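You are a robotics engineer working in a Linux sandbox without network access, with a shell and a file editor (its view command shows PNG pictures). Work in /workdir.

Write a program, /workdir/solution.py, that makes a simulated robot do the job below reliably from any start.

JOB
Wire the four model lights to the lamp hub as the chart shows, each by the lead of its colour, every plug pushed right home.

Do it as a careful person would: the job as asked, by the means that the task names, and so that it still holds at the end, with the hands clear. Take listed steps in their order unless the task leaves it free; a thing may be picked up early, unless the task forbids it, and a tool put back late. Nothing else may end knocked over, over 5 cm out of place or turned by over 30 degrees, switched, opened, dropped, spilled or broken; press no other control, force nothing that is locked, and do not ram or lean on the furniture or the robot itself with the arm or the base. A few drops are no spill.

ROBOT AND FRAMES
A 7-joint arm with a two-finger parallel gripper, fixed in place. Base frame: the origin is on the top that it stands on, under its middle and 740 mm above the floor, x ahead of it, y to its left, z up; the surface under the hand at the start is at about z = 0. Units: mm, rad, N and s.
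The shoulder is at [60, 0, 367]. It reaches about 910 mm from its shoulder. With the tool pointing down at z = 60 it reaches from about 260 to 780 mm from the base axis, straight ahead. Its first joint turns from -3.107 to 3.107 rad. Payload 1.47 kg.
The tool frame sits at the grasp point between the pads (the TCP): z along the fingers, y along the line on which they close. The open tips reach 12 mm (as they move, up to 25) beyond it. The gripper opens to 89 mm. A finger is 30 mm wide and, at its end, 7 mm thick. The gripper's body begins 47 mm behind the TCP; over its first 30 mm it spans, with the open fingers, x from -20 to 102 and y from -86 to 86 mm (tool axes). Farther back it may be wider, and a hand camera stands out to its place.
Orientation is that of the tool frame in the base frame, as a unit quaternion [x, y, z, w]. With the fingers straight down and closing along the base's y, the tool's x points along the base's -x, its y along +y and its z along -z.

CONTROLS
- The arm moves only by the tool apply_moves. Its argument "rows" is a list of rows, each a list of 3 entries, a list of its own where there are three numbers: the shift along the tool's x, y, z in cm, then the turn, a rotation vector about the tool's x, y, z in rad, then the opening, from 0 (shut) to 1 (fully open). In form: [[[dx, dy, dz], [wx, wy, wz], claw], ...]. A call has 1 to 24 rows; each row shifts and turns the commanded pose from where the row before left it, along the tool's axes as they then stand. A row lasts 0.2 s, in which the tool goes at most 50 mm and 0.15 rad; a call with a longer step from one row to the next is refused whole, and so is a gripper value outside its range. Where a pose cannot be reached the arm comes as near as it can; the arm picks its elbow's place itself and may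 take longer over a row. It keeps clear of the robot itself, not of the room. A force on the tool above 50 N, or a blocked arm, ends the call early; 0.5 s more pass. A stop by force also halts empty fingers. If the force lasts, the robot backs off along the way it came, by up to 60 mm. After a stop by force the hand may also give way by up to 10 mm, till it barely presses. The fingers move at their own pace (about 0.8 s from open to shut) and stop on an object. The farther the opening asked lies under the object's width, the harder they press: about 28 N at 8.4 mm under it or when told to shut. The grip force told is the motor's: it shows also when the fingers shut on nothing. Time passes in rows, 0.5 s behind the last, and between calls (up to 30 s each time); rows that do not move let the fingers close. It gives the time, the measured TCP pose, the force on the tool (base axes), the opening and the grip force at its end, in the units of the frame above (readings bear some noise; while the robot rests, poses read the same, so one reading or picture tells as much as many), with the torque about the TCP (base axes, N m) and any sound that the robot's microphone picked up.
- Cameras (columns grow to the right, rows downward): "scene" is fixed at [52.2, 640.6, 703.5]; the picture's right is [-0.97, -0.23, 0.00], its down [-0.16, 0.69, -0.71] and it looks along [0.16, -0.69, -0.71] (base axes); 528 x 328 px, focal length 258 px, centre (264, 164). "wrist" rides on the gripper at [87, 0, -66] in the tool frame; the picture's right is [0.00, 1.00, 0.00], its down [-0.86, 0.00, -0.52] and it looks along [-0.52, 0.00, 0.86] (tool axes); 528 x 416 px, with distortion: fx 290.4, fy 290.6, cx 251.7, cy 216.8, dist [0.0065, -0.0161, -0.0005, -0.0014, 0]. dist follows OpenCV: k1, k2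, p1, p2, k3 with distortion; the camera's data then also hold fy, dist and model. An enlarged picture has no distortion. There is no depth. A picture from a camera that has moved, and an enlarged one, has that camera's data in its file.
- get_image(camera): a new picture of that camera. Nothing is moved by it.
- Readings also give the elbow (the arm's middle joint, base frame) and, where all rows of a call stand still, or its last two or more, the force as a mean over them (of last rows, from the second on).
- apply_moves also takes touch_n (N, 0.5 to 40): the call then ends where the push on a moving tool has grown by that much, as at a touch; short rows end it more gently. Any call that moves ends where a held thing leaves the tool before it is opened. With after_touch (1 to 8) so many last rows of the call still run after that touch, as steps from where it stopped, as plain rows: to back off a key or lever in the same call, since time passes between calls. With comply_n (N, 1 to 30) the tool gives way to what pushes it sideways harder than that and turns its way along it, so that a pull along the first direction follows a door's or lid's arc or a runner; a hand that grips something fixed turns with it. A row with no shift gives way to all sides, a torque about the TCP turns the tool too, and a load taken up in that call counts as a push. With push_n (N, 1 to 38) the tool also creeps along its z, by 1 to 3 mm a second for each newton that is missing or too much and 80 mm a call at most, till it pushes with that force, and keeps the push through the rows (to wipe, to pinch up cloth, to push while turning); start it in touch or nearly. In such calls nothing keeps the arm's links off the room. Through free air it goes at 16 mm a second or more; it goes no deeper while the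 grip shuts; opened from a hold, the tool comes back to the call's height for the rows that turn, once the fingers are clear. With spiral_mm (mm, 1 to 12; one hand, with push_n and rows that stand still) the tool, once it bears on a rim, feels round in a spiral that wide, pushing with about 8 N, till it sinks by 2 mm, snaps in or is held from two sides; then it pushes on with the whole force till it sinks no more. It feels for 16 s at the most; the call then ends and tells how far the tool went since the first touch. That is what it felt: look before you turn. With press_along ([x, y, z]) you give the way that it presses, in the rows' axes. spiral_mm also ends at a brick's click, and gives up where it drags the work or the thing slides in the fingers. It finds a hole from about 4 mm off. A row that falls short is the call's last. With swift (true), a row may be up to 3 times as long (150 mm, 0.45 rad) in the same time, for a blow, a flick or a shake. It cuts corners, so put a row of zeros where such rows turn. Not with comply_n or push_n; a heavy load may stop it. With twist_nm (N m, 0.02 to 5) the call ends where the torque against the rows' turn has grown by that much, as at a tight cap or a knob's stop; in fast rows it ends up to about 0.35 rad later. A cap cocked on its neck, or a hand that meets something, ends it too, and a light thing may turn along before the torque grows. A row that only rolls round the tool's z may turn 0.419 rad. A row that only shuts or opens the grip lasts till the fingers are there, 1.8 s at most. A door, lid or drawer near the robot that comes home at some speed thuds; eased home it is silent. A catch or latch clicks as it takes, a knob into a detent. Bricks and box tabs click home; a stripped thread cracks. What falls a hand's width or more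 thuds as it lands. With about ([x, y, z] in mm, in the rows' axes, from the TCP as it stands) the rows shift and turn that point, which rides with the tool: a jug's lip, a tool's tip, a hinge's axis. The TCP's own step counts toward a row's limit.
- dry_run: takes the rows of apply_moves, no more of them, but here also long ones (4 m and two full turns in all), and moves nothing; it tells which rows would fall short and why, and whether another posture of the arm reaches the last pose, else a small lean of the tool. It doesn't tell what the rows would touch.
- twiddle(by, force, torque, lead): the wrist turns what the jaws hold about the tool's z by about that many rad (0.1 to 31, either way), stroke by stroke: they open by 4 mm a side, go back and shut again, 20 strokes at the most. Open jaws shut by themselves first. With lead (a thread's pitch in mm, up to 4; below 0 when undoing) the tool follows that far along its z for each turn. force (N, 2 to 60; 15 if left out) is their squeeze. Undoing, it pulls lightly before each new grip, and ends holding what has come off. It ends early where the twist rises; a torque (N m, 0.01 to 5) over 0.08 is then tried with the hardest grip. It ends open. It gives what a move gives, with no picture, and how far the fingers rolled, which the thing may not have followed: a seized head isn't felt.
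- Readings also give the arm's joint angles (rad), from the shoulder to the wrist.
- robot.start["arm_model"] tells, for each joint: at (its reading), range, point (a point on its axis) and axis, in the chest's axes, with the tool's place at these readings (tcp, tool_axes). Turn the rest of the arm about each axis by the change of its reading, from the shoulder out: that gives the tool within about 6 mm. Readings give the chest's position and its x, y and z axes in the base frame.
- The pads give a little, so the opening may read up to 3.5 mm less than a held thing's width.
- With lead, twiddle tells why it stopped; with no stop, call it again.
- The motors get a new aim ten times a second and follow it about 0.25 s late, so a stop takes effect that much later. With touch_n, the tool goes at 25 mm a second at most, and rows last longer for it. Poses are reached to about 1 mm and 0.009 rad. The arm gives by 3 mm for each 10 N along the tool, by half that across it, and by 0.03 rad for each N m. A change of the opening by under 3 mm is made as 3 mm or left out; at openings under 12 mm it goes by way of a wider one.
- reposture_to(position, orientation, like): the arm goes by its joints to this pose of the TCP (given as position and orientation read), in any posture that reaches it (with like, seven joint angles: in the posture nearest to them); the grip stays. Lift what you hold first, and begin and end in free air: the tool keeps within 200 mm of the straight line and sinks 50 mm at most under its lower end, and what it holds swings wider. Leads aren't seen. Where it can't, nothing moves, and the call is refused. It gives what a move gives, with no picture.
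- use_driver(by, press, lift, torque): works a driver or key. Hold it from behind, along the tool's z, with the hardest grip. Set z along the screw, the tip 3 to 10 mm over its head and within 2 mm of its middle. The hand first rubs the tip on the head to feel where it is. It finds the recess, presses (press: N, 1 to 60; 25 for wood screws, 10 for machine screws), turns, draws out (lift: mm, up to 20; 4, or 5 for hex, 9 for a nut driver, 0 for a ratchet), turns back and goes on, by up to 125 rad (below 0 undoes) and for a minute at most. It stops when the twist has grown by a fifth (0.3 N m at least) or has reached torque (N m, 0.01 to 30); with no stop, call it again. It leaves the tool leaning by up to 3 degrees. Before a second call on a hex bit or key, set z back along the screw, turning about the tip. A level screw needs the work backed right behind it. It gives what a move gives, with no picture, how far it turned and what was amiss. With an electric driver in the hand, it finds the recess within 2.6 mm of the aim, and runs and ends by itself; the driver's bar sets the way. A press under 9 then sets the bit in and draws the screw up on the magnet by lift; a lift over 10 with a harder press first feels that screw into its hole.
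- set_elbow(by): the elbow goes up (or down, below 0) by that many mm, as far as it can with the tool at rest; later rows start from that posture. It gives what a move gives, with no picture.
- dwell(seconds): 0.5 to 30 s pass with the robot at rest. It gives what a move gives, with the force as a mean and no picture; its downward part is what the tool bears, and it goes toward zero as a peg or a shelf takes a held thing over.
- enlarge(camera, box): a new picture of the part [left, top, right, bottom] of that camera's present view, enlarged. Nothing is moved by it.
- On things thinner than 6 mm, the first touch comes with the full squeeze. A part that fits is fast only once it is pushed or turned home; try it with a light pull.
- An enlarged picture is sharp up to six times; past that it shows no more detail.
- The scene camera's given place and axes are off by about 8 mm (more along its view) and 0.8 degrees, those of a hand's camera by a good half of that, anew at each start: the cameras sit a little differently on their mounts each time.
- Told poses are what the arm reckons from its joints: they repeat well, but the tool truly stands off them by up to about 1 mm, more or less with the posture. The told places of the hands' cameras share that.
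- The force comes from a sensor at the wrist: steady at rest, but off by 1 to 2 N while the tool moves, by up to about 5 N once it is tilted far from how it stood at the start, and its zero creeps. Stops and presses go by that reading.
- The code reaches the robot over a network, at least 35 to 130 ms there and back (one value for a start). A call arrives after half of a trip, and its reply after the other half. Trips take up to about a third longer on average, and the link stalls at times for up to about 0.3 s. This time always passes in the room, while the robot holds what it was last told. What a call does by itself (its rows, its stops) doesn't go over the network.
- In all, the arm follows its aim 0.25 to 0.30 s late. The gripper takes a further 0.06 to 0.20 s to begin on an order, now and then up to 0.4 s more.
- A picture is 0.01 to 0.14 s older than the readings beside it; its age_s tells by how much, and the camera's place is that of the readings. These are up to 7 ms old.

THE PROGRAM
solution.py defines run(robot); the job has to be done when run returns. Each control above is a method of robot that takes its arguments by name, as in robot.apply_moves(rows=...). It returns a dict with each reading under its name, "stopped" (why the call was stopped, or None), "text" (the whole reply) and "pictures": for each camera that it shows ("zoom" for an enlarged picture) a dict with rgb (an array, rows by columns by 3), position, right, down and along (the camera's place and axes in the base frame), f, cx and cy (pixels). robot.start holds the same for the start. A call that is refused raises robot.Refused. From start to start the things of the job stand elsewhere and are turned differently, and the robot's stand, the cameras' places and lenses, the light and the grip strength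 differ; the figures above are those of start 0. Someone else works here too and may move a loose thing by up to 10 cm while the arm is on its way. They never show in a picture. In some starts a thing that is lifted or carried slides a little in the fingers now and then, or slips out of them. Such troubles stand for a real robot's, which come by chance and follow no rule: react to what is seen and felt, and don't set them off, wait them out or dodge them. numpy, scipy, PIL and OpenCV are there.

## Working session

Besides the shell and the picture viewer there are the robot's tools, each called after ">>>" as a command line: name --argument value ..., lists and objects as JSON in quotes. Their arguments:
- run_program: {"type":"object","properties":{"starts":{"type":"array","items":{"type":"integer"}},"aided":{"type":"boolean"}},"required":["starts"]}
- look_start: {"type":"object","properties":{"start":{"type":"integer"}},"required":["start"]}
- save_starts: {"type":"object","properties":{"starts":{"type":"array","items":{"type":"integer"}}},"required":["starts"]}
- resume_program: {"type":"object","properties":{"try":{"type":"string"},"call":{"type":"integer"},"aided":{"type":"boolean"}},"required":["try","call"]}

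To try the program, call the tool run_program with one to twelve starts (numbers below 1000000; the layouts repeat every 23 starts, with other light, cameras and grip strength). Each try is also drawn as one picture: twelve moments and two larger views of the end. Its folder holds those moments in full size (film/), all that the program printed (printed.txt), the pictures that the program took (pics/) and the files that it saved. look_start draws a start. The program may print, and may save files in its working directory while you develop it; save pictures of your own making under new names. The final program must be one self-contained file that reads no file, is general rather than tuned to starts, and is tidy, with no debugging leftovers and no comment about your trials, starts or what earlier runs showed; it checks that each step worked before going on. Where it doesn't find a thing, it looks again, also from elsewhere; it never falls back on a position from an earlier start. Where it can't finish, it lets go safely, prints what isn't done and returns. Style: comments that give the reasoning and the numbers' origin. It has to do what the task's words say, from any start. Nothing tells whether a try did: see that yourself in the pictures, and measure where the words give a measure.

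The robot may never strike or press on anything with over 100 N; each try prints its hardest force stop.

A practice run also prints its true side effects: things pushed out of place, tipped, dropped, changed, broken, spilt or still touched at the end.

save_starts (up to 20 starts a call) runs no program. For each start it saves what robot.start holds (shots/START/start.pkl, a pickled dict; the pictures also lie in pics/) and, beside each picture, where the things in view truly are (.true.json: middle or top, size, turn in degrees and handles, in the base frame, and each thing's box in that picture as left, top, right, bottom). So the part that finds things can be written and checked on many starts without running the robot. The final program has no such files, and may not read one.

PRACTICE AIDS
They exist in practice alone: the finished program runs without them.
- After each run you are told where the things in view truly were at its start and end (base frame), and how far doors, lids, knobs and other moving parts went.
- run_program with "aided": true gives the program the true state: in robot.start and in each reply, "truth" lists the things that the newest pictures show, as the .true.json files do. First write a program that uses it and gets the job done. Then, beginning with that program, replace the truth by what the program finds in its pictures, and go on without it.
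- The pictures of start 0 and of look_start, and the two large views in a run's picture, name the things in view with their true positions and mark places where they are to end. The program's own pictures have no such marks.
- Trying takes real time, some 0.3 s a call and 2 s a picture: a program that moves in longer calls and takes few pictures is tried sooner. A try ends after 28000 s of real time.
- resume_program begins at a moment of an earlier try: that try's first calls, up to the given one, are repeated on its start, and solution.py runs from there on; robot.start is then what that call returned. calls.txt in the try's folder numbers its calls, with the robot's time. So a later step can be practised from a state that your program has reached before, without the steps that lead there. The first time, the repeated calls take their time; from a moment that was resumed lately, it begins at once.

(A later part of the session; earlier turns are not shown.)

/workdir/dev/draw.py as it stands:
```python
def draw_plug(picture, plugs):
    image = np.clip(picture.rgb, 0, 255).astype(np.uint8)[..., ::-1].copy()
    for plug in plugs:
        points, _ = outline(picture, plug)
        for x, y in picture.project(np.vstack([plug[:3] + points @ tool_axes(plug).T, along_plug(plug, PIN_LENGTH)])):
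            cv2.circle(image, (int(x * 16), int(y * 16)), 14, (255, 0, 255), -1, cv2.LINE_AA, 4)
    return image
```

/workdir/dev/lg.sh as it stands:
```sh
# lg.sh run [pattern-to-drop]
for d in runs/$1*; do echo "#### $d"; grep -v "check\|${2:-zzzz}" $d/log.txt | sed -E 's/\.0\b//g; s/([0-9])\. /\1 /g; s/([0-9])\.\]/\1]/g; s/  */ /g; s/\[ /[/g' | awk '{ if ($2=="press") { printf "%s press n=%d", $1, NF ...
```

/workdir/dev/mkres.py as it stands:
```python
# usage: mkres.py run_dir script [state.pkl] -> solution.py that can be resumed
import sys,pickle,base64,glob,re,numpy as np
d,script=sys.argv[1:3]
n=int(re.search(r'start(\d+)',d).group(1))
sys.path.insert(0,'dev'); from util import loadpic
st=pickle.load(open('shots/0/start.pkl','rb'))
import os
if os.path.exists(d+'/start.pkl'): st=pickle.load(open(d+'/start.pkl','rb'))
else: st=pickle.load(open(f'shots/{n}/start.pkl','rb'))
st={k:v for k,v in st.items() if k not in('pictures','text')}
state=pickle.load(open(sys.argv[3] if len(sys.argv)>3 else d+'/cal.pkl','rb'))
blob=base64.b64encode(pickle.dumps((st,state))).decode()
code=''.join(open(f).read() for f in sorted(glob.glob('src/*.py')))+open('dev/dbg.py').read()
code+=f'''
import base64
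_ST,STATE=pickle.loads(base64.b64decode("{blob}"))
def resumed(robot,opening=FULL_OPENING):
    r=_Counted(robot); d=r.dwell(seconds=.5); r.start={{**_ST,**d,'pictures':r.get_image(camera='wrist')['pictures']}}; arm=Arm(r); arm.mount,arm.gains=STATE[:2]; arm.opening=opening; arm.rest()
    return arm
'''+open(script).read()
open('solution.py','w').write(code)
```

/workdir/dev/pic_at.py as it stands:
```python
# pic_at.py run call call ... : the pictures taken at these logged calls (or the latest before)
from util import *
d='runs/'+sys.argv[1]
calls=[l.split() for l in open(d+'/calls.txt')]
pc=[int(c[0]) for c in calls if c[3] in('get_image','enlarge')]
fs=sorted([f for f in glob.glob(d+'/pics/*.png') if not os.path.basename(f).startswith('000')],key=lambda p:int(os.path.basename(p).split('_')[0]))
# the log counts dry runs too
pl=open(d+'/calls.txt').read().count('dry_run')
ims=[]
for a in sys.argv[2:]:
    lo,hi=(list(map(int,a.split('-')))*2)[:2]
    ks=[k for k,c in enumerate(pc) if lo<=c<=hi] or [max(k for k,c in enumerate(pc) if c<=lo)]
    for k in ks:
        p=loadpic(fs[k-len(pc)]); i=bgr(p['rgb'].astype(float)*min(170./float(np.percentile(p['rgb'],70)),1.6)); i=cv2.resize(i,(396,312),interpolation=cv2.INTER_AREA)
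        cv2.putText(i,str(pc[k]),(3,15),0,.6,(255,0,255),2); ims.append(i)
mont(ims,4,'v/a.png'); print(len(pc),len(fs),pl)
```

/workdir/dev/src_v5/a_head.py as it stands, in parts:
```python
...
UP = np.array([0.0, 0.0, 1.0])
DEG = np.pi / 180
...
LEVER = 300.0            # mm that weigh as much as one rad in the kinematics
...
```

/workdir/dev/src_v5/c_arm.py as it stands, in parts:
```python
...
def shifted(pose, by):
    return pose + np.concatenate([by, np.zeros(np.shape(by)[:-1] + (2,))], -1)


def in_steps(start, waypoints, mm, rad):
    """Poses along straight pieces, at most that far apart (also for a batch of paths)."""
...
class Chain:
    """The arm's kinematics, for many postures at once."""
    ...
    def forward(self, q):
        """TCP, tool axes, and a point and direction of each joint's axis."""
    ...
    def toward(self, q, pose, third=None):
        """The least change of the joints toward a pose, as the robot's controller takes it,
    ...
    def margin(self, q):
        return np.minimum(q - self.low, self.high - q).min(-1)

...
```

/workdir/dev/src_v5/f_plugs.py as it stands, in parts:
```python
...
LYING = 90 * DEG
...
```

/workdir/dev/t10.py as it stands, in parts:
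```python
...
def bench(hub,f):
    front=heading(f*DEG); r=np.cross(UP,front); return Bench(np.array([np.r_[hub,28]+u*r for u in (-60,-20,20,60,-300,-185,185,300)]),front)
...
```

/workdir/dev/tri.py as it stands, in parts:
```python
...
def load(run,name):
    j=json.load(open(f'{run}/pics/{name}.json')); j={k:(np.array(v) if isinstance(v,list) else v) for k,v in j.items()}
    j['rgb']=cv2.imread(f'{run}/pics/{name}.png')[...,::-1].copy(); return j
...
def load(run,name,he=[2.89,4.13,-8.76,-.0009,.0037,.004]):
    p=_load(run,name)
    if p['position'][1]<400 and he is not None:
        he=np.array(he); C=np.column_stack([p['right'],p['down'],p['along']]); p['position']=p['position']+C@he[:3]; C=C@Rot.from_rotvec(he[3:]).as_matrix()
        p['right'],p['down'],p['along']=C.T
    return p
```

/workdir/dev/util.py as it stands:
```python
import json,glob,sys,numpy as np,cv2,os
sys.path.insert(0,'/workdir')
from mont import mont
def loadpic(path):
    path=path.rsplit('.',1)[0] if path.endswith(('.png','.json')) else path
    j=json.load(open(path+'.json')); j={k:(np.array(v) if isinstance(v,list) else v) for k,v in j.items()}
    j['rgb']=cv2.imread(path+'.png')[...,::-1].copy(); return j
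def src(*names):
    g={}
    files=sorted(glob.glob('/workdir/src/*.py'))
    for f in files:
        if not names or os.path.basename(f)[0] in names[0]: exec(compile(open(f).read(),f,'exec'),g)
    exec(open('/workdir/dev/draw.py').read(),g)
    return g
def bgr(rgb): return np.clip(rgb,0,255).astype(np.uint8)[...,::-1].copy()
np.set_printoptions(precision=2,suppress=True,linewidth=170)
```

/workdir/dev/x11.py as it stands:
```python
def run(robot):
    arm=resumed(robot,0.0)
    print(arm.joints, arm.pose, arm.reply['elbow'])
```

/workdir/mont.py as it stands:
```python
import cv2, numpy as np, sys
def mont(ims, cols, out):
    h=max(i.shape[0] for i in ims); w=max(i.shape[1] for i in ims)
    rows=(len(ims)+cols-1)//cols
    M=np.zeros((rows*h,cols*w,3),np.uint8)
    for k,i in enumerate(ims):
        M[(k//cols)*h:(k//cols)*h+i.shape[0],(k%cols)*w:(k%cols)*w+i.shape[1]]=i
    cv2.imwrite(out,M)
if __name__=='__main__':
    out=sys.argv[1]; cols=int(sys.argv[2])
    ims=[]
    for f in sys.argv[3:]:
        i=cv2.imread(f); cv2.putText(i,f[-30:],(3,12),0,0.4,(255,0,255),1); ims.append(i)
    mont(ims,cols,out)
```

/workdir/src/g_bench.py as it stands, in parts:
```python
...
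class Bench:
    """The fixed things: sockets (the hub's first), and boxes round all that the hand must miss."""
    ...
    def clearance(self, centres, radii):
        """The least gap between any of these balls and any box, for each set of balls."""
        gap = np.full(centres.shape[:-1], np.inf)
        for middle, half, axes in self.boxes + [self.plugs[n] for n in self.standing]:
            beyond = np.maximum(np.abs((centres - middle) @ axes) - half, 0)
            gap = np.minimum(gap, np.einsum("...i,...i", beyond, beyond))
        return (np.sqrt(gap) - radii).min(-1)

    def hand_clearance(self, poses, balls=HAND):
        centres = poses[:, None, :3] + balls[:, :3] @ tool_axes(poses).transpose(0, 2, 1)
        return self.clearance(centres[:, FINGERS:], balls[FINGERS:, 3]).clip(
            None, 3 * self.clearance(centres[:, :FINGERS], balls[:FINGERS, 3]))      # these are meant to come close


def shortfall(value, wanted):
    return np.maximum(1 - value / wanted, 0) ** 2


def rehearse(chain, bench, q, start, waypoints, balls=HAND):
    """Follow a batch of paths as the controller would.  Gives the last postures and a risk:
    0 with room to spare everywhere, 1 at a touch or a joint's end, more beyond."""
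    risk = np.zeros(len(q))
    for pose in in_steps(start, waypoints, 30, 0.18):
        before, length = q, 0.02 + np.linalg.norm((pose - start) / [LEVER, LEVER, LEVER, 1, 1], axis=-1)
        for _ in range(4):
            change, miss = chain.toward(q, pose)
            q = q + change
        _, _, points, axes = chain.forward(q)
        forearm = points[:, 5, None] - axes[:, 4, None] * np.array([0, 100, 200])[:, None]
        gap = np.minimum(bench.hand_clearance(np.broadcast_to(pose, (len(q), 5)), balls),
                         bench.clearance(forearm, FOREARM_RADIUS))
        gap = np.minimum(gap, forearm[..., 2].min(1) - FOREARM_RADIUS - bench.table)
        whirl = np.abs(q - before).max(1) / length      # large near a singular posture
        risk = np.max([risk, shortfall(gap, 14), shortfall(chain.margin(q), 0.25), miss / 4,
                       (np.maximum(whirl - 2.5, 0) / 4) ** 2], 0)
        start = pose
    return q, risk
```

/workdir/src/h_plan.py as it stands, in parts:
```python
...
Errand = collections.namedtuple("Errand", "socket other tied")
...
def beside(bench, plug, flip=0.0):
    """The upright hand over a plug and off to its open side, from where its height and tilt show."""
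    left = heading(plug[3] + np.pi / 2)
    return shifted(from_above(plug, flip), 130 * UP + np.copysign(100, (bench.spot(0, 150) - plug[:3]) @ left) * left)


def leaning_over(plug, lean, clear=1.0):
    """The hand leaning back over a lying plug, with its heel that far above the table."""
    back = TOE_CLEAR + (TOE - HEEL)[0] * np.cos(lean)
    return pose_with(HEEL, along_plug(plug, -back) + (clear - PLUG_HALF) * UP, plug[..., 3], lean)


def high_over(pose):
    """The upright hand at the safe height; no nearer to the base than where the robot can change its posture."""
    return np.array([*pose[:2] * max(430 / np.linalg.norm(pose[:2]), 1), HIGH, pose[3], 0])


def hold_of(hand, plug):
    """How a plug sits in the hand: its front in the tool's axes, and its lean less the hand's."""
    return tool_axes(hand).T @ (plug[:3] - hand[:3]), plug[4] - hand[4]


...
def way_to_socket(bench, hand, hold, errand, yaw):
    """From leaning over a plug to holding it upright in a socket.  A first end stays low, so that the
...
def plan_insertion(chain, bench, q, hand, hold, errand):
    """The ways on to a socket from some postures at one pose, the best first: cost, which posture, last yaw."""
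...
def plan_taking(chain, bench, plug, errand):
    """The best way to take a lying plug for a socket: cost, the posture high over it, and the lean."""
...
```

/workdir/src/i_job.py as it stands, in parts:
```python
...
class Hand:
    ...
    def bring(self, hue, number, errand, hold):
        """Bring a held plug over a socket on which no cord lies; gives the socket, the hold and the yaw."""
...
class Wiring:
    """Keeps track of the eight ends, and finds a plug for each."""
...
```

>>> run_program --starts '[92,93,71,74,52,53,54,55]'

```text
start 92: the program ran to its end; ended at 980 s after 645 calls; force stops 0; side effects: none; picture: runs/044_start92/film.png
truly, at the start (base frame, mm): blue lead middle [315.0, -18.0, 2.0]; blue plug middle [449.0, -30.0, 7.0], turned 145.0 degrees; blue plug middle [429.0, -74.0, 7.0], turned 67.0 degrees; red lead middle [255.0, 64.0, 2.0]; red plug middle [387.0, 89.0, 7.0], turned 8.0 degrees; red plug middle [380.0, 41.0, 7.0], turned -99.0 degrees; yellow lead middle [683.0, -18.0, 3.0]; yellow plug middle [550.0, -43.0, 7.0], turned -162.0 degrees; yellow plug middle [575.0, -85.0, 7.0], turned 48.0 degrees; green lead middle [592.0, 18.0, 3.0]; green plug middle [474.0, 83.0, 7.0], turned -115.0 degrees; green plug middle [466.0, 36.0, 7.0], turned -71.0 degrees
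truly, at the end (base frame, mm): blue lead middle [603.0, -198.0, 75.0]; blue plug middle [760.0, -155.0, 42.0], turned -83.0 degrees; blue plug middle [480.0, -155.0, 42.0], turned 51.0 degrees; red lead middle [509.0, -203.0, 49.0]; red plug middle [645.0, -155.0, 42.0], turned -90.0 degrees; red plug middle [400.0, -155.0, 42.0], turned 141.0 degrees; yellow lead middle [412.0, -163.0, 54.0]; yellow plug middle [275.0, -155.0, 42.0], turned 16.0 degrees; yellow plug middle [520.0, -155.0, 42.0], turned -138.0 degrees; green lead middle [331.0, -163.0, 62.0]; green plug middle [160.0, -155.0, 42.0], turned 111.0 degrees; green plug middle [440.0, -155.0, 42.0], turned 91.0 degrees; wiring chart middle [401.0, -367.0, 133.0], turned -180.0 degrees
TROUBLE 3 5 the table was not felt
TROUBLE 0 0 no safe way to the socket was found

start 93: the program ran to its end; ended at 1123 s after 695 calls; force stops 0; side effects: none; picture: runs/044_start93/film.png
truly, at the start (base frame, mm): blue lead middle [319.0, 78.0, 2.0]; blue plug middle [452.0, 61.0, 7.0], turned 143.0 degrees; blue plug middle [430.0, 17.0, 7.0], turned 65.0 degrees; red lead middle [388.0, 193.0, 2.0]; red plug middle [522.0, 175.0, 7.0], turned -78.0 degrees; red plug middle [499.0, 132.0, 7.0], turned -104.0 degrees; yellow lead middle [776.0, 22.0, 2.0]; yellow plug middle [665.0, 78.0, 7.0], turned -155.0 degrees; yellow plug middle [645.0, 34.0, 7.0], turned 1.0 degrees; green lead middle [737.0, 146.0, 2.0]; green plug middle [607.0, 179.0, 7.0], turned 96.0 degrees; green plug middle [611.0, 131.0, 7.0], turned 113.0 degrees; wiring chart middle [484.0, -258.0, 133.0], turned -180.0 degrees
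truly, at the end (base frame, mm): blue lead middle [724.0, -96.0, 70.0]; blue plug middle [860.0, -55.0, 42.0], turned -31.0 degrees; blue plug middle [580.0, -55.0, 42.0], turned -90.0 degrees; red lead middle [611.0, -107.0, 53.0]; red plug middle [745.0, -55.0, 42.0], turned -86.0 degrees; red plug middle [500.0, -55.0, 42.0], turned 140.0 degrees; yellow lead middle [500.0, -100.0, 56.0]; yellow plug middle [375.0, -55.0, 42.0], turned 100.0 degrees; yellow plug middle [620.0, -55.0, 42.0], turned 154.0 degrees; green lead middle [419.0, -88.0, 82.0]; green plug middle [260.0, -55.0, 42.0], turned 66.0 degrees; green plug middle [540.0, -55.0, 42.0], turned -41.0 degrees; wiring chart middle [484.0, -258.0, 133.0], turned -180.0 degrees
TROUBLE 1 1 no safe way to the socket was found

start 71: the program ran to its end; ended at 1084 s after 679 calls; force stops 0; side effects: none; picture: runs/044_start71/film.png
truly, at the start (base frame, mm): blue lead middle [402.0, 9.0, 2.0]; blue plug middle [537.0, 22.0, 7.0], turned 156.0 degrees; blue plug middle [525.0, -25.0, 7.0], turned 78.0 degrees; red lead middle [355.0, 81.0, 2.0]; red plug middle [485.0, 119.0, 7.0], turned 15.0 degrees; red plug middle [482.0, 71.0, 7.0], turned -93.0 degrees; yellow lead middle [727.0, -9.0, 2.0]; yellow plug middle [604.0, 32.0, 7.0], turned -151.0 degrees; yellow plug middle [596.0, -16.0, 7.0], turned 5.0 degrees; green lead middle [746.0, 154.0, 2.0]; green plug middle [613.0, 132.0, 7.0], turned -162.0 degrees; green plug middle [637.0, 89.0, 7.0], turned 106.0 degrees
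truly, at the end (base frame, mm): blue lead middle [700.0, -105.0, 60.0]; blue plug middle [860.0, -105.0, 42.0], turned -36.0 degrees; blue plug middle [580.0, -105.0, 42.0], turned -90.0 degrees; red lead middle [612.0, -162.0, 59.0]; red plug middle [745.0, -105.0, 42.0], turned -94.0 degrees; red plug middle [500.0, -105.0, 42.0], turned 136.0 degrees; yellow lead middle [506.0, -151.0, 58.0]; yellow plug middle [375.0, -105.0, 42.0], turned 100.0 degrees; yellow plug middle [620.0, -105.0, 42.0], turned -141.0 degrees; green lead middle [419.0, -142.0, 80.0]; green plug middle [260.0, -105.0, 42.0], turned 70.0 degrees; green plug middle [540.0, -105.0, 42.0], turned -41.0 degrees; wiring chart middle [572.0, -308.0, 133.0], turned -180.0 degrees
Looking again: not all the sockets are in view.
TROUBLE 2 2 no safe way to the socket was found

start 74: the program ran to its end; ended at 1320 s after 792 calls; force stops 0; side effects: none; picture: runs/044_start74/film.png
truly, at the start (base frame, mm): blue lead middle [247.0, 49.0, 2.0]; blue plug middle [375.0, 6.0, 7.0], turned -29.0 degrees; blue plug middle [345.0, -32.0, 7.0], turned -16.0 degrees; red lead middle [335.0, -10.0, 4.0]; red plug middle [441.0, 62.0, 7.0], turned 33.0 degrees; red plug middle [461.0, 18.0, 7.0], turned 43.0 degrees; yellow lead middle [677.0, -16.0, 2.0]; yellow plug middle [545.0, 11.0, 7.0], turned 178.0 degrees; yellow plug middle [552.0, -38.0, 7.0], turned 26.0 degrees; green lead middle [687.0, 125.0, 2.0]; green plug middle [553.0, 109.0, 7.0], turned 117.0 degrees; green plug middle [575.0, 65.0, 7.0], turned 135.0 degrees
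truly, at the end (base frame, mm): blue lead middle [621.0, -157.0, 80.0]; blue plug middle [760.0, -105.0, 42.0], turned -80.0 degrees; blue plug middle [480.0, -105.0, 42.0], turned -90.0 degrees; red lead middle [510.0, -159.0, 71.0]; red plug middle [645.0, -105.0, 42.0], turned -106.0 degrees; red plug middle [400.0, -105.0, 42.0], turned 140.0 degrees; yellow lead middle [405.0, -162.0, 58.0]; yellow plug middle [275.0, -106.0, 42.0], turned 80.0 degrees; yellow plug middle [520.0, -105.0, 42.0], turned -140.0 degrees; green lead middle [286.0, -152.0, 77.0]; green plug middle [440.0, -105.0, 42.0], turned -40.0 degrees; green plug middle [159.0, -105.0, 42.0], turned 30.0 degrees; wiring chart middle [439.0, -307.0, 133.0], turned 180.0 degrees
TROUBLE 2 2 the plug does not stay where the hand can lean over it
TROUBLE 2 2 the plug does not stay where the hand can lean over it

start 52: the program ran to its end; ended at 1017 s after 647 calls; force stops 0; side effects: none; picture: runs/044_start52/film.png
truly, at the start (base frame, mm): blue lead middle [271.0, 24.0, 2.0]; blue plug middle [385.0, 78.0, 7.0], turned 141.0 degrees; blue plug middle [402.0, 33.0, 7.0], turned -86.0 degrees; red lead middle [361.0, 116.0, 2.0]; red plug middle [481.0, 177.0, 7.0], turned 25.0 degrees; red plug middle [488.0, 129.0, 7.0], turned -82.0 degrees; yellow lead middle [698.0, 70.0, 3.0]; yellow plug middle [564.0, 71.0, 7.0], turned 149.0 degrees; yellow plug middle [578.0, 24.0, 7.0], turned 58.0 degrees; green lead middle [731.0, 135.0, 3.0]; green plug middle [604.0, 184.0, 7.0], turned 39.0 degrees; green plug middle [604.0, 135.0, 7.0], turned -128.0 degrees; wiring chart middle [432.0, -251.0, 133.0], turned -178.0 degrees
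truly, at the end (base frame, mm): blue lead middle [672.0, -105.0, 70.0]; blue plug middle [810.0, -56.0, 42.0], turned -68.0 degrees; blue plug middle [530.0, -55.0, 42.0], turned -87.0 degrees; red lead middle [559.0, -108.0, 68.0]; red plug middle [695.0, -56.0, 42.0], turned -101.0 degrees; red plug middle [450.0, -55.0, 42.0], turned 141.0 degrees; yellow lead middle [474.0, -84.0, 64.0]; yellow plug middle [325.0, -55.0, 42.0], turned 96.0 degrees; yellow plug middle [569.0, -56.0, 42.0], turned -139.0 degrees; green lead middle [382.0, -50.0, 54.0]; green plug middle [210.0, -55.0, 42.0], turned 36.0 degrees; green plug middle [490.0, -55.0, 42.0], turned 113.0 degrees; wiring chart middle [432.0, -251.0, 133.0], turned -178.0 degrees
TROUBLE 3 5 no safe way to the socket was found

start 53: the program ran to its end; ended at 1021 s after 637 calls; force stops 0; side effects: none; picture: runs/044_start53/film.png
truly, at the start (base frame, mm): blue lead middle [321.0, -16.0, 2.0]; blue plug middle [443.0, 29.0, 7.0], turned 134.0 degrees; blue plug middle [452.0, -19.0, 7.0], turned -129.0 degrees; red lead middle [256.0, 121.0, 2.0]; red plug middle [391.0, 125.0, 7.0], turned -1.0 degrees; red plug middle [376.0, 79.0, 7.0], turned -108.0 degrees; yellow lead middle [694.0, -9.0, 2.0]; yellow plug middle [568.0, 23.0, 7.0], turned -146.0 degrees; yellow plug middle [564.0, -26.0, 7.0], turned 9.0 degrees; green lead middle [752.0, 108.0, 2.0]; green plug middle [618.0, 90.0, 7.0], turned 118.0 degrees; green plug middle [640.0, 46.0, 7.0], turned 135.0 degrees
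truly, at the end (base frame, mm): blue lead middle [621.0, -147.0, 81.0]; blue plug middle [760.0, -106.0, 42.0], turned -80.0 degrees; blue plug middle [480.0, -105.0, 42.0], turned -90.0 degrees; red lead middle [510.0, -157.0, 59.0]; red plug middle [645.0, -105.0, 42.0], turned -86.0 degrees; red plug middle [400.0, -105.0, 42.0], turned 136.0 degrees; yellow lead middle [405.0, -160.0, 54.0]; yellow plug middle [275.0, -105.0, 42.0], turned 80.0 degrees; yellow plug middle [520.0, -105.0, 42.0], turned -140.0 degrees; green lead middle [296.0, -153.0, 64.0]; green plug middle [160.0, -105.0, 42.0], turned 30.0 degrees; green plug middle [440.0, -105.0, 42.0], turned 100.0 degrees; wiring chart middle [503.0, -307.0, 133.0], turned -179.0 degrees

start 54: the program ran to its end; ended at 907 s after 577 calls; force stops 0; side effects: none; picture: runs/044_start54/film.png
truly, at the start (base frame, mm): blue lead middle [274.0, 30.0, 2.0]; blue plug middle [408.0, 34.0, 7.0], turned 152.0 degrees; blue plug middle [394.0, -12.0, 7.0], turned 74.0 degrees; red lead middle [376.0, 145.0, 2.0]; red plug middle [508.0, 119.0, 7.0], turned -92.0 degrees; red plug middle [484.0, 77.0, 7.0], turned -107.0 degrees; yellow lead middle [660.0, 76.0, 4.0]; yellow plug middle [539.0, 20.0, 7.0], turned 44.0 degrees; yellow plug middle [573.0, -15.0, 7.0], turned 21.0 degrees; green lead middle [783.0, 43.0, 2.0]; green plug middle [666.0, 109.0, 7.0], turned -12.0 degrees; green plug middle [657.0, 61.0, 7.0], turned -19.0 degrees; wiring chart middle [555.0, -310.0, 133.0], turned -180.0 degrees
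truly, at the end (base frame, mm): blue lead middle [668.0, -151.0, 72.0]; blue plug middle [810.0, -105.0, 42.0], turned -60.0 degrees; blue plug middle [530.0, -105.0, 42.0], turned -104.0 degrees; red lead middle [559.0, -156.0, 57.0]; red plug middle [695.0, -105.0, 42.0], turned -106.0 degrees; red plug middle [450.0, -105.0, 42.0], turned 136.0 degrees; yellow lead middle [445.0, -64.0, 45.0]; yellow plug middle [325.0, -105.0, 42.0], turned 20.0 degrees; yellow plug middle [570.0, -105.0, 42.0], turned -140.0 degrees; green lead middle [368.0, -135.0, 71.0]; green plug middle [210.0, -105.0, 42.0], turned 46.0 degrees; green plug middle [490.0, -105.0, 42.0], turned -41.0 degrees; wiring chart middle [555.0, -310.0, 133.0], turned -180.0 degrees

start 55: the program ran to its end; ended at 1114 s after 721 calls; force stops 0; side effects: none; picture: runs/044_start55/film.png
truly, at the start (base frame, mm): blue lead middle [384.0, 35.0, 2.0]; blue plug middle [517.0, 19.0, 7.0], turned 149.0 degrees; blue plug middle [496.0, -25.0, 7.0], turned -15.0 degrees; red lead middle [297.0, 0.0, 3.0]; red plug middle [408.0, 77.0, 7.0], turned -155.0 degrees; red plug middle [420.0, 30.0, 7.0], turned -156.0 degrees; yellow lead middle [753.0, -44.0, 2.0]; yellow plug middle [620.0, -23.0, 7.0], turned -180.0 degrees; yellow plug middle [629.0, -71.0, 7.0], turned 29.0 degrees; green lead middle [717.0, 32.0, 2.0]; green plug middle [589.0, 76.0, 7.0], turned 91.0 degrees; green plug middle [590.0, 27.0, 7.0], turned 109.0 degrees
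truly, at the end (base frame, mm): blue lead middle [672.0, -198.0, 68.0]; blue plug middle [810.0, -155.0, 42.0], turned -64.0 degrees; blue plug middle [530.0, -155.0, 42.0], turned -90.0 degrees; red lead middle [551.0, -131.0, 61.0]; red plug middle [695.0, -155.0, 42.0], turned -20.0 degrees; red plug middle [450.0, -155.0, 42.0], turned 140.0 degrees; yellow lead middle [459.0, -209.0, 54.0]; yellow plug middle [325.0, -155.0, 42.0], turned 89.0 degrees; yellow plug middle [570.0, -155.0, 42.0], turned -137.0 degrees; green lead middle [368.0, -188.0, 74.0]; green plug middle [210.0, -155.0, 42.0], turned 60.0 degrees; green plug middle [490.0, -155.0, 42.0], turned -37.0 degrees; wiring chart middle [577.0, -365.0, 133.0], turned 179.0 degrees
TROUBLE 1 1 no safe way to the socket was found
```

```bash
cd /workdir; python3 dev/own2.py 044 | awk '{print $1,$2,$6,$11,$12}' | tr '\n' ';'; echo; for s in 92 93 71 52 55; do sh dev/lg.sh 044_start$s "sight\|held\|old\|rim\|press\|seated\|SLID" 260 | grep -B5 "TROUBLE" | cut -c1-120; done; grep -h "brush\|port" runs/044*/log.txt
```

```text
04453 3 -130  ;04474 3 -130  ;04474 2 -130  ;04452 3 -129  ;04452 2 -129 OWN 0.14;04454 3 -129  ;04454 2 -129  ;04455 3 -129  ;04455 2 -129  ;04471 3 -129  ;04471 2 -129  ;04492 3 -129  ;04493 3 -129  ;04493 2 -129  ;04454 1 -9  ;04452 1 0  ;04453 1 0  ;04455 1 0  ;04471 1 0  ;04474 1 0  ;04492 2 0  ;04493 1 0  ;04453 2 9  ;04493 0 60  ;04453 0 129  ;04474 0 129  ;04452 0 130  ;04454 0 130  ;04455 0 130  ;04471 0 130  ;04492 0 130  ;04492 1 140  ;
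[96] yaw 321
[122] == 3 5
[132] loose [400 99 7] [52 90] 1 True [0 0.3 0.3 0.8 0.8 1.8 2.2]
[132] plan [0.9] 60
[139] found [400.5 99.7 7.5] [51.4 89.5] 1 0.93
[141] TROUBLE 3 5 the table was not felt
--
[225] == 0 0
[235] loose [539 -49 5] [202 90] 0.92 True [0 0.3 0.3 0.8 0.8 1.8 2.2]
[236] loose [563 -91 7] [202 88] 0.89 True [0 0.3 0.3 0.8 0.8 1.8 666.8]
[236] plan [2.7] 45
[243] found [562.6 -90.7 8.7] [201.3 90 ] 1 0.93
[248] TROUBLE 0 0 no safe way to the socket was found
[511] found [442.7 13.2 6.7] [342.5 89.7] 0.93 0.93
[526] loose [500 119 6] [29 88] 1 True [0 0.3 0.3 0.8 0.8 1.8 2.2]
[527] loose [466 55 5] [339 91] 0.94 True [0 0.3 0.6 0.8 1.3 2.3 2.2]
[527] plan [4.6 3.5] 60
[534] found [499.6 120.1 6.7] [28.6 88.5] 1 0.93
[539] TROUBLE 1 1 no safe way to the socket was found
[338] found [624.2 84.5 6.4] [199.9 90.1] 1 1
[353] loose [601 127 5] [200 92] 0.93 True [0 0.3 0.3 0.8 0.8 1.8 2.2]
[354] loose [617 -20 5] [231 88] 1 True [0 0.3 0.3 0.8 0.8 1.8 2.7]
[354] plan [4.4 100 ] 45
[361] found [616.7 -18.6 6 ] [231.2 90 ] 1 0.93
[366] TROUBLE 2 2 no safe way to the socket was found
[235] yaw -40
[261] == 3 5
[271] loose [495 184 5] [32 90] 1 True [0 0.3 0.3 0.8 0.8 1.8 2.4]
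[271] plan [0.4] 60
[278] found [495.5 184.6 6.2] [31.7 89.7] 1 0.94
[283] TROUBLE 3 5 no safe way to the socket was found
[541] == 1 1
[551] loose [509 -29 5] [343 90] 1 True [0 0.3 0.3 0.8 0.8 1.8 2.2]
[552] loose [530 13 6] [340 90] 1 True [0 0.3 0.3 0.8 0.8 1.8 2.2]
[552] plan [4.2] 60
[559] found [508.1 -29.7 6.4] [343.2 89.8] 1 0.93
[564] TROUBLE 1 1 no safe way to the socket was found
[204] port [0.06 0.   0.   0.  ]
[204] brush 75 -40 90.0
[491] port [0.05 0.   0.01 0.  ]
[491] brush 75 -40 90.0
```

```bash
cd /workdir && sh dev/lg.sh 044_start74 "sight\|held\|old\|rim\|press\|seated\|SLID\|hold" 260 | sed -n '/== 2 2/,/== 2 7/p' | cut -c1-100
```

```text
[290] == 2 2
[300] loose [541 105 4] [197 91] 0.93 True [0 0.3 0.3 0.8 0.8 1.8 2.2]
[301] loose [563 61 4] [197 91] 0.93 True [0 0.3 0.3 0.8 0.8 1.8 2.2]
[301] plan [100] None
[301] moving 1.09 15 3.141592653589793 [500 10] [197 230]
[308] found [561.3 60.9 6.3] [197.2 89.9] 1 1
[323] loose [541 105 5] [200 91] 0.93 True [0 0.3 0.3 0.8 0.8 1.8 2.2]
[324] loose [499 15 4] [202 87] 1 True [0 0.3 0.3 0.8 0.8 1.8 2.2]
[324] plan [100 100] None
[324] moving 0.82 3 3.141592653589793 [500 10] [202 230]
[331] found [497.5 15 6.4] [202.1 90 ] 1 1
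[346] loose [541 105 4] [199 91] 0.94 True [0 0.3 0.3 0.8 0.8 1.8 2.2]
[347] loose [499 15 4] [202 87] 1 True [0 0.3 0.3 0.8 0.8 1.8 2.2]
[347] plan [100 100] None
[347] moving 0.82 3 3.141592653589793 [500 10] [202 230]
[354] found [497.6 14.9 6.5] [202.5 90.1] 1 1
[369] loose [541 104 4] [199 91] 0.93 True [0 0.3 0.3 0.8 0.8 1.8 2.2]
[370] loose [498 14 4] [202 87] 1 True [0 0.3 0.3 0.8 0.8 1.8 2.2]
[370] plan [100 100] None
[370] moving 0.82 3 3.141592653589793 [500 10] [202 230]
[377] found [496 14.3 6.5] [202.3 90.2] 1 1
[387] TROUBLE 2 2 the plug does not stay where the hand can lean over it
[388] == 2 2
[398] loose [541 105 4] [200 91] 0.93 True [0 0.3 0.3 0.8 0.8 1.8 2.2]
[399] loose [499 15 4] [202 87] 1 True [0 0.3 0.3 0.8 0.8 1.8 2.2]
[399] plan [100] None
[399] moving 0.82 3 3.141592653589793 [500 10] [202 230]
[406] found [497.7 15.2 6.5] [202.1 90 ] 1 1
[421] loose [541 105 4] [199 90] 0.93 True [0 0.3 0.3 0.8 0.8 1.8 2.2]
[422] loose [498 15 4] [203 87] 1 True [0 0.3 0.3 0.8 0.8 1.8 2.2]
[422] plan [100 100] None
[422] moving 0.81 3 3.141592653589793 [500 10] [203 230]
[429] found [497 14.5 6.3] [202.8 90.1] 1 1
[444] loose [541 105 5] [199 91] 0.93 True [0 0.3 0.3 0.8 0.8 1.8 2.2]
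[445] loose [498 16 4] [201 86] 1 True [0 0.3 0.3 0.8 0.8 1.8 2.2]
[445] plan [100 100] None
[445] moving 0.83 3 3.141592653589793 [500 10] [201 230]
[452] found [497.1 16.3 6.9] [200.8 90 ] 1 1
[467] loose [541 105 4] [199 91] 0.93 True [0 0.3 0.3 0.8 0.8 1.8 2.2]
[468] loose [499 15 4] [201 87] 1 True [0 0.3 0.3 0.8 0.8 1.8 2.2]
[468] plan [100 100] None
[468] moving 0.82 3 3.141592653589793 [500 10] [201 230]
[475] found [496.9 14.6 6.2] [201.3 90.1] 1 1
[485] TROUBLE 2 2 the plug does not stay where the hand can lean over it
[486] == 2 2
[496] loose [541 105 5] [199 91] 0.93 True [0 0.3 0.3 0.8 0.8 1.8 2.2]
[497] loose [498 15 4] [202 87] 1 True [0 0.3 0.3 0.8 0.8 1.8 2.2]
[497] plan [100] None
[497] moving 1.39 18 3.141592653589793 [440 10] [199 230]
[504] found [539.1 104 5.9] [199.1 90.1] 1 1
[519] loose [496 11 4] [204 86] 1 True [0 0.3 0.3 0.8 0.8 1.8 2.2]
[520] loose [441 9 4] [230 91] 1 True [0 0.3 0.3 0.8 0.8 1.8 2.2]
[520] plan [5.1 0.9] 60
[527] found [440.4 10.4 6.4] [230.3 90 ] 0.99 0.92
[533] insert 0.74 [230 320 65]
[538] yaw 320
[546] covers [[0, 0, 0.74], [0, 0, 0], [0, 0, 0], [0, 0, 0]]
[565] == 2 7
```

```bash
cd /workdir && for s in 92 93 71 52 55; do grep -B2 "no safe" runs/044_start$s/log.txt; done; python3 dev/mkres.py runs/044_start52 dev/x11.py runs/044_start52/state_261.pkl
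```

```text
[243] found [562.6 -90.7   8.7] [201.3  90. ] 1.0 0.93
[248] hold 0.6 13.3 [-0.   0.3  0.1] [ 6.5  0.3 38.7] 45.0 1.0
[248] TROUBLE 0 0 no safe way to the socket was found
[534] found [499.6 120.1   6.7] [28.6 88.5] 1.0 0.93
[539] hold 0.1 13.2 [-0.   0.3  0.1] [-0.7  0.3 38.9] 29.9 0.97
[539] TROUBLE 1 1 no safe way to the socket was found
[361] found [616.7 -18.6   6. ] [231.2  90. ] 1.0 0.93
[366] hold 0.3 13.2 [-0.   0.3  0.2] [ 6.5  0.3 38.6] 45.1 1.0
[366] TROUBLE 2 2 no safe way to the socket was found
[278] found [495.5 184.6   6.2] [31.7 89.7] 1.0 0.94
[283] hold 0.5 12.9 [-0.  -0.3 -0.5] [-0.9 -0.3 38.5] 29.7 0.98
[283] TROUBLE 3 5 no safe way to the socket was found
[559] found [508.1 -29.7   6.4] [343.2  89.8] 1.0 0.93
[564] hold 0.2 13.2 [0.  0.9 0.2] [-0.6  0.9 39. ] 30.1 0.96
[564] TROUBLE 1 1 no safe way to the socket was found
```

>>> resume_program --try "044_start52" --call 283

```text
start 52: the program ran to its end; ended at 427 s after 3 calls; force stops 0; side effects: red lead a is still touched; picture: runs/045_start52/film.png
truly, at the start (base frame, mm): blue lead middle [271.0, 24.0, 2.0]; blue plug middle [385.0, 78.0, 7.0], turned 141.0 degrees; blue plug middle [402.0, 33.0, 7.0], turned -86.0 degrees; red lead middle [361.0, 116.0, 2.0]; red plug middle [481.0, 177.0, 7.0], turned 25.0 degrees; red plug middle [488.0, 129.0, 7.0], turned -82.0 degrees; yellow lead middle [698.0, 70.0, 3.0]; yellow plug middle [564.0, 71.0, 7.0], turned 149.0 degrees; yellow plug middle [578.0, 24.0, 7.0], turned 58.0 degrees; green lead middle [731.0, 135.0, 3.0]; green plug middle [604.0, 184.0, 7.0], turned 39.0 degrees; green plug middle [604.0, 135.0, 7.0], turned -128.0 degrees; wiring chart middle [432.0, -251.0, 133.0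], turned -178.0 degrees
truly, at the end (base frame, mm): blue lead middle [271.0, 24.0, 2.0]; red lead middle [376.0, 40.0, 23.0]; red plug middle [482.0, 177.0, 7.0], turned 108.0 degrees; yellow lead middle [475.0, -77.0, 49.0]; green lead middle [559.0, 50.0, 16.0]; green plug middle [595.0, 182.0, 7.0], turned -127.0 degrees; green plug middle [537.0, 171.0, 7.0], turned -98.0 degrees; wiring chart middle [432.0, -251.0, 133.0], turned -178.0 degrees
[-0.47  1.39  0.53  2.5  -0.38 -1.34 -0.89] [466.7  167.4   27.     0.56   1.05] [336.1, -111.0, 375.0]
```

```bash
cd /workdir && cat > dev/t34.py <<'E'
from util import *
import pickle
g=src('abcdefgh'); globals().update(g); g['log']=print
d='runs/044_start52'
st=pickle.load(open(d+'/start.pkl','rb')); S=pickle.load(open(d+'/state_261.pkl','rb'))
chain=Chain(st); bench=Bench(S[2],S[3]); bench.standing|=S[6]
er=Errand(bench.sockets[5],bench.sockets[3],True)
plug=np.array([495.5,184.6,bench.table+6.5,31.7*DEG,LYING])
c,post,lean=plan_taking(chain,bench,plug,er); print(c,post,lean/DEG,bench.table)
top=high_over(beside(bench,plug)); grasp=leaning_over(plug,lean)
q,risk=rehearse(chain,bench,post[None],top,[beside(bench,plug),shifted(grasp,40*UP),grasp]); print(q,risk,hold_of(grasp,plug))
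hand=np.array([466.7,167.4,27,.56,1.05]); hold=(np.array([-.9,-.3,38.5]),29.7*DEG)
for q in (np.array([[-0.47,1.39,0.53,2.5,-0.38,-1.34,-0.89]]),q):
  cost,_,yaw=plan_insertion(chain,bench,q,hand,hold,er); print(cost[:4],yaw[:4]/DEG)
  start=hand
  for k,pose in enumerate(in_steps(hand,way_to_socket(bench,hand,hold,er,yaw[0]),30,.18)):
    before,length=q,0.02+np.linalg.norm((pose-start)/[LEVER,LEVER,LEVER,1,1])
    for _ in range(4):
        ch,miss=chain.toward(q,pose); q=q+ch
    _,_,pts,ax=chain.forward(q); fo=pts[:,5,None]-ax[:,4,None]*np.array([0,100,200])[:,None]
    if k<14: print(pose.round(1),q[0],bench.hand_clearance(pose[None]).round(),bench.clearance(fo,55).round(),(fo[...,2].min()-55).round(),chain.margin(q),miss.round(1),(np.abs(q-before).max()/length).round(1))
    start=pose
E
python3 dev/t34.py
```

```text
0.3599832600793553 [-0.2   0.04  0.4   1.91 -0.02  1.2  -0.35] 59.99999999999999 -0.8162665091012578
[[-0.22  1.28  0.35  2.48 -0.35 -1.42 -0.6 ]] [0.] (array([-0.74, -0.  , 38.7 ]), np.float64(0.5235987755982989))
[115.98 116.   116.01 116.08] [69.66 79.66 59.66 89.66]
[466.7 167.4  47.    0.6   1. ] [-0.49  1.32  0.56  2.56 -0.34 -1.33 -0.88] [97.] [38.] 73.0 [0.33] [0.] 0.8
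[466.7 167.4  67.    0.6   1. ] [-0.5   1.26  0.59  2.61 -0.31 -1.32 -0.87] [100.] [46.] 92.0 [0.34] [0.] 0.8
[471.3 170.3  94.5   0.6   0.9] [-0.51  0.98  0.75  2.71  0.01 -1.09 -0.82] [135.] [78.] 158.0 [0.45] [0.] 1.5
[475.9 173.2 121.9   0.6   0.7] [-0.52  0.66  0.9   2.73  0.31 -0.74 -0.77] [162.] [105.] 221.0 [0.43] [0.] 1.6
[480.5 176.1 149.4   0.6   0.5] [-0.41  0.32  0.9   2.66  0.6  -0.3  -0.79] [189.] [117.] 281.0 [0.5] [0.] 2.0
[485.1 178.9 176.8   0.6   0.3] [-0.04  0.11  0.43  2.57  0.12  0.13 -0.29] [217.] [133.] 329.0 [0.59] [6.] 2.3
[489.7 181.8 204.3   0.6   0.2] [ 0.05  0.09  0.34  2.39  0.    0.5  -0.18] [245.] [170.] 379.0 [0.77] [0.] 1.7
[497.  155.  214.    0.7   0.2] [ 0.    0.06  0.32  2.37  0.06  0.56 -0.37] [234.] [176.] 392.0 [0.78] [0.] 1.3
[504.3 128.1 223.8   0.7   0.1] [-0.04  0.05  0.3   2.35  0.09  0.62 -0.55] [226.] [182.] 404.0 [0.81] [0.] 1.1
[511.5 101.3 233.5   0.8   0.1] [-0.08  0.04  0.28  2.31  0.1   0.69 -0.71] [212.] [190.] 416.0 [0.85] [0.] 1.0
[518.8  74.4 243.3   0.9   0.1] [-0.11  0.04  0.25  2.27  0.1   0.75 -0.86] [196.] [197.] 428.0 [0.89] [0.] 1.0
[526.1  47.5 253.    1.    0.1] [-0.15  0.05  0.22  2.22  0.09  0.81 -1.  ] [182.] [205.] 440.0 [0.94] [0.] 0.9
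[533.4  20.7 262.8   1.1   0.1] [-0.18  0.06  0.2   2.17  0.08  0.87 -1.14] [171.] [212.] 451.0 [0.99] [0.] 0.9
[540.6  -6.2 272.5   1.2   0.1] [-0.21  0.08  0.18  2.11  0.06  0.93 -1.27] [164.] [220.] 462.0 [1.05] [0.] 0.8
[0.23 0.24 0.32 0.45] [69.66 79.66 89.66 99.66]
[466.7 167.4  47.    0.6   1. ] [-0.23  1.21  0.36  2.54 -0.34 -1.41 -0.6 ] [97.] [37.] 60.0 [0.25] [0.] 0.8
[466.7 167.4  67.    0.6   1. ] [-0.24  1.13  0.39  2.59 -0.32 -1.39 -0.58] [100.] [43.] 80.0 [0.26] [0.] 0.8
[471.3 170.3  94.5   0.6   0.9] [-0.25  0.84  0.49  2.71 -0.12 -1.1  -0.52] [135.] [76.] 147.0 [0.45] [0.] 1.4
[475.9 173.2 121.9   0.6   0.7] [-0.26  0.52  0.59  2.74  0.04 -0.71 -0.44] [162.] [101.] 211.0 [0.42] [0.] 1.8
[480.5 176.1 149.4   0.6   0.5] [-0.26  0.26  0.64  2.69  0.15 -0.28 -0.39] [189.] [113.] 273.0 [0.47] [0.] 2.0
[485.1 178.9 176.8   0.6   0.3] [-0.17  0.12  0.55  2.57  0.04  0.13 -0.23] [217.] [134.] 328.0 [0.59] [0.] 1.9
[489.7 181.8 204.3   0.6   0.2] [-0.12  0.09  0.51  2.39 -0.03  0.5  -0.15] [245.] [171.] 379.0 [0.77] [0.] 1.7
[497.  155.  214.    0.7   0.2] [-0.17  0.07  0.5   2.37  0.04  0.56 -0.36] [234.] [176.] 392.0 [0.78] [0.] 1.3
[504.3 128.1 223.8   0.7   0.1] [-0.22  0.05  0.48  2.35  0.07  0.62 -0.54] [226.] [183.] 404.0 [0.81] [0.] 1.2
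[511.5 101.3 233.5   0.8   0.1] [-0.26  0.05  0.46  2.31  0.09  0.69 -0.7 ] [212.] [190.] 416.0 [0.85] [0.] 1.1
[518.8  74.4 243.3   0.9   0.1] [-0.29  0.05  0.43  2.27  0.09  0.75 -0.85] [196.] [197.] 428.0 [0.89] [0.] 1.0
[526.1  47.5 253.    1.    0.1] [-0.33  0.05  0.4   2.22  0.08  0.81 -0.99] [182.] [205.] 440.0 [0.94] [0.] 0.9
[533.4  20.7 262.8   1.1   0.1] [-0.36  0.07  0.38  2.17  0.06  0.87 -1.13] [171.] [212.] 451.0 [0.99] [0.] 0.9
[540.6  -6.2 272.5   1.2   0.1] [-0.39  0.09  0.36  2.11  0.04  0.93 -1.25] [164.] [220.] 462.0 [1.05] [0.] 0.8
```

```bash
cd /workdir && python3 - <<'E'
p='src/g_bench.py'
s=open(p).read()
s=s.replace('''    risk = np.zeros(len(q))
    for pose in in_steps(start, waypoints, 30, 0.18):
        before, length = q, 0.02 + np.linalg.norm((pose - start) / [LEVER, LEVER, LEVER, 1, 1], axis=-1)
        for _ in range(4):
''','''    risk, miss = np.zeros((2, len(q)))
    for pose in in_steps(start, waypoints, 30, 0.18):
        before, missed, length = q, miss, 0.02 + np.linalg.norm((pose - start) / [LEVER, LEVER, LEVER, 1, 1], axis=-1)
        for _ in range(3):
''')
s=s.replace('''        whirl = np.abs(q - before).max(1) / length      # large near a singular posture
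        risk = np.max([risk, shortfall(gap, 14), shortfall(chain.margin(q), 0.25), miss / 4,
                       (np.maximum(whirl - 2.5, 0) / 4) ** 2], 0)
        start = pose
    return q, risk
''','''        # Near a singular posture the joints whirl, and the tool lags for a step; out of reach, the miss lasts.
        whirl = np.abs(q - before).max(1) / length
        risk = np.max([risk, shortfall(gap, 14), shortfall(chain.margin(q), 0.25), np.minimum(miss, missed + 2) / 4,
                       (np.maximum(whirl - 2.5, 0) / 4) ** 2], 0)
        start = pose
    return q, np.maximum(risk, miss / 4)
''')
open(p,'w').write(s)
E
python3 dev/t34.py | grep -v "^\[4\|^\[5"; python3 dev/t31.py | sed -n '/---/,+1p'
cat > dev/x12.py <<'E'
def run(robot):
    arm=resumed(robot,0.0)
    bench=Bench(STATE[2],STATE[3]); bench.standing|=STATE[6]
    w=Wiring(arm,bench,STATE[4],STATE[5]); w.hand.way_back=[arm.pose]
    er=Errand(bench.sockets[5],bench.sockets[3],True)
    mv=arm.move
    def move(*a,**k):
        r=mv(*a,**k); print(arm.joints,(arm.tcp-a[-1][:3]).round(1),arm.reply['time']); return r
    arm.move=move
    print(w.hand.bring(STATE[4][3],5,er,(np.array([-.9,-.3,38.5]),29.7*DEG)))
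E
python3 dev/mkres.py runs/044_start52 dev/x12.py runs/044_start52/state_261.pkl
```

```text
1.9562812263351712 [-0.2   0.04  0.4   1.91 -0.02  1.2  -0.35] 52.0 -0.8162665091012578
[[-0.12  1.12  0.32  2.54 -0.22 -1.27 -0.5 ]] [0.1] (array([ 3.17,  0.  , 39.32]), np.float64(0.6632251157578452))
[0.79 0.82 0.89 1.03] [69.66 79.66 89.66 99.66]
---
(array([5.12, 8.25]), array([0, 0]), array([0.51, 0.34]))
```

>>> resume_program --try "044_start52" --call 283

```text
start 52: the program ran to its end; ended at 473 s after 18 calls; force stops 0; side effects: red lead a is still touched; picture: runs/046_start52/film.png
truly, at the start (base frame, mm): blue lead middle [271.0, 24.0, 2.0]; blue plug middle [385.0, 78.0, 7.0], turned 141.0 degrees; blue plug middle [402.0, 33.0, 7.0], turned -86.0 degrees; red lead middle [361.0, 116.0, 2.0]; red plug middle [481.0, 177.0, 7.0], turned 25.0 degrees; red plug middle [488.0, 129.0, 7.0], turned -82.0 degrees; yellow lead middle [698.0, 70.0, 3.0]; yellow plug middle [564.0, 71.0, 7.0], turned 149.0 degrees; yellow plug middle [578.0, 24.0, 7.0], turned 58.0 degrees; green lead middle [731.0, 135.0, 3.0]; green plug middle [604.0, 184.0, 7.0], turned 39.0 degrees; green plug middle [604.0, 135.0, 7.0], turned -128.0 degrees; wiring chart middle [432.0, -251.0, 133.0], turned -178.0 degrees
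truly, at the end (base frame, mm): blue lead middle [271.0, 24.0, 2.0]; blue plug middle [385.0, 78.0, 7.0], turned 46.0 degrees; blue plug middle [402.0, 33.0, 7.0], turned 6.0 degrees; red lead middle [558.0, -112.0, 77.0]; red plug middle [694.0, -56.0, 62.0], turned -110.0 degrees; yellow lead middle [475.0, -77.0, 49.0]; yellow plug middle [570.0, -55.0, 42.0], turned -140.0 degrees; green lead middle [559.0, 50.0, 16.0]; wiring chart middle [432.0, -251.0, 133.0], turned -178.0 degrees
[-0.49  1.26  0.58  2.61 -0.31 -1.33 -0.87] [-0.1 -0.8 -0.4] 429.4
[ 0.35  0.09  0.04  2.38  0.05  0.51 -0.2 ] [1.5 0.6 0.1] 435.8
[ 0.04  0.2  -0.28  1.85  0.06  1.1  -1.83] [0.1 0.3 0.2] 449.6
[ 0.01  0.38 -0.24  2.02  0.14  0.75 -1.88] [ 0.9  0.5 -0.3] 455.7
[ 0.49  0.61 -0.4   1.79 -0.38  0.9  -1.16] [0.5 0.3 0.5] 460.9
[ 0.3   1.03 -0.37  1.06 -0.16  1.31 -1.09] [-0.  -0.5 -1.1] 465.1
[ 0.3   1.03 -0.37  1.05 -0.16  1.31 -1.09] [ 0.2  0.6 -0.2] 466.2
[ 0.3   1.03 -0.37  1.06 -0.16  1.31 -1.09] [-0.3 -0.6  0.7] 467.2
[ 0.29  1.06 -0.36  1.04 -0.16  1.3  -1.08] [-0.4  0.2 -0.4] 468.6
[ 0.29  1.12 -0.35  1.04 -0.15  1.25 -1.05] [ 0.3 -0.5  0.3] 470.9
[ 0.3   1.18 -0.38  1.02 -0.13  1.22 -1.05] [ 0.4  0.8 -0. ] 472.8
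(array([694.88, -55.21,  27.3 ]), (array([-0.8 , -0.31, 38.69]), np.float64(0.5185049606116726)), np.float64(1.2158221405378042))
```

```bash
cd /workdir && sed -i 's/        for _ in range(3):\n            change, miss = chain.toward/X/' src/g_bench.py && python3 - <<'E'
p='/workdir/src/g_bench.py'
s=open(p).read()
s=s.replace("for _ in range(3):\n            change, miss = chain.toward","for _ in range(4):\n            change, miss = chain.toward")
open(p,'w').write(s)
E
python3 dev/t34.py | grep -v "^\[4\|^\[5"; grep "cal\|hold\|==" runs/044_start92/log.txt | head -12; for d in runs/04[24]*; do echo $d $(grep cal $d/log.txt | sed -E 's/.*\] \[ *[-0-9.]+ +[-0-9.]+ +([0-9.]+) *\] .*/\1/') : $(grep hold $d/log.txt | grep -v TROUB | awk '{print $3}'); done; python3 dev/pic_at.py 044_start92 137 139 142; cp v/a.png v/a1.png;  python3 dev/pic_at.py 044_start71 1-12
```

```text
0.3599832600793553 [-0.2   0.04  0.4   1.91 -0.02  1.2  -0.35] 59.99999999999999 -0.8162665091012578
[[-0.22  1.28  0.35  2.48 -0.35 -1.42 -0.6 ]] [0.] (array([-0.74, -0.  , 38.7 ]), np.float64(0.5235987755982989))
[2.96 2.98 3.06 3.19] [69.66 79.66 89.66 99.66]
[0.23 0.24 0.32 0.45] [69.66 79.66 89.66 99.66]
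[44] cal [ -1.4  -1.3 -11.6] [ 460.  -156.3   29.1] [  52. -139.  133.    3.] [6 4 7 5]
[44] == 3 3
[90] hold 0.4 12.9 [-0.   0.2  0.8] [ 4.2  0.2 40.2] 38.0 0.87
[122] == 3 5
[145] == 3 5
[190] hold 0.2 12.9 [-0.   0.3  0.2] [ 2.9  0.3 38.9] 33.8 0.99
[225] == 0 0
[248] hold 0.6 13.3 [-0.   0.3  0.1] [ 6.5  0.3 38.7] 45.0 1.0
[253] == 0 0
[300] hold 1.0 12.9 [-0.   0.2  0.2] [ 6.6  0.2 38.8] 45.1 0.94
[332] == 0 6
[354] hold 0.8 13.3 [0.  0.6 0.2] [ 3.2  0.6 38.9] 37.9 0.98
runs/042_start48 27.6 : 0.7 1.0 1.0 1.0 0.8 1.0 0.4 0.5 0.9 1.5 1.2 1.3
runs/042_start49 27.9 : 0.3 0.2 -0.1 0.2 0.2 0.4 0.1 -0.0 0.4
runs/042_start50 28. : 0.1 0.2 0.3 0.2 2.2 -0.1 0.1 0.3
runs/042_start51 26.7 : -0.5 -0.5 -0.8 -0.6 -0.6 -1.1 -0.8 -0.7 -0.5 -1.9 -1.1 -0.3
runs/042_start66 27.9 : 0.4 -0.1 0.5 0.1 0.0 -0.4 0.2 -0.0
runs/042_start68 28.1 : 0.4 0.6 0.2 0.6 0.4 0.1 0.7 0.1 0.5
runs/042_start69 27.6 : 0.3 0.2 0.3 0.2 0.6 0.3 0.0
runs/042_start70 27.4 : 0.2 0.2 0.3 0.2 0.3 0.3 0.1 0.2
runs/044_start52 27.2 : 0.3 0.5 0.3 0.5 0.4 0.5 0.6 0.2 0.2
runs/044_start53 27.5 : 0.2 -0.3 0.0 -0.1 0.1 -0.1 -0.0 0.1
runs/044_start54 27.8 : 0.4 0.4 0.3 0.3 0.5 0.4 0.5 0.5
runs/044_start55 28.1 : -0.1 0.0 -0.1 0.2 0.1 -0.1 0.2 0.1 0.0
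runs/044_start71 28.2 : 0.3 0.4 0.3 0.1 0.3 0.2 0.2 0.2 -0.1
runs/044_start74 27.8 : 0.0 0.3 0.3 0.5 0.0 0.3 0.2 0.4
runs/044_start92 29.1 : 0.4 0.2 0.6 1.0 0.8 0.1 0.3 0.2 0.3
runs/044_start93 28.2 : 0.1 0.1 0.1 0.1 0.3 0.1 0.1 0.1 0.1
152 152 11
156 156 11
```

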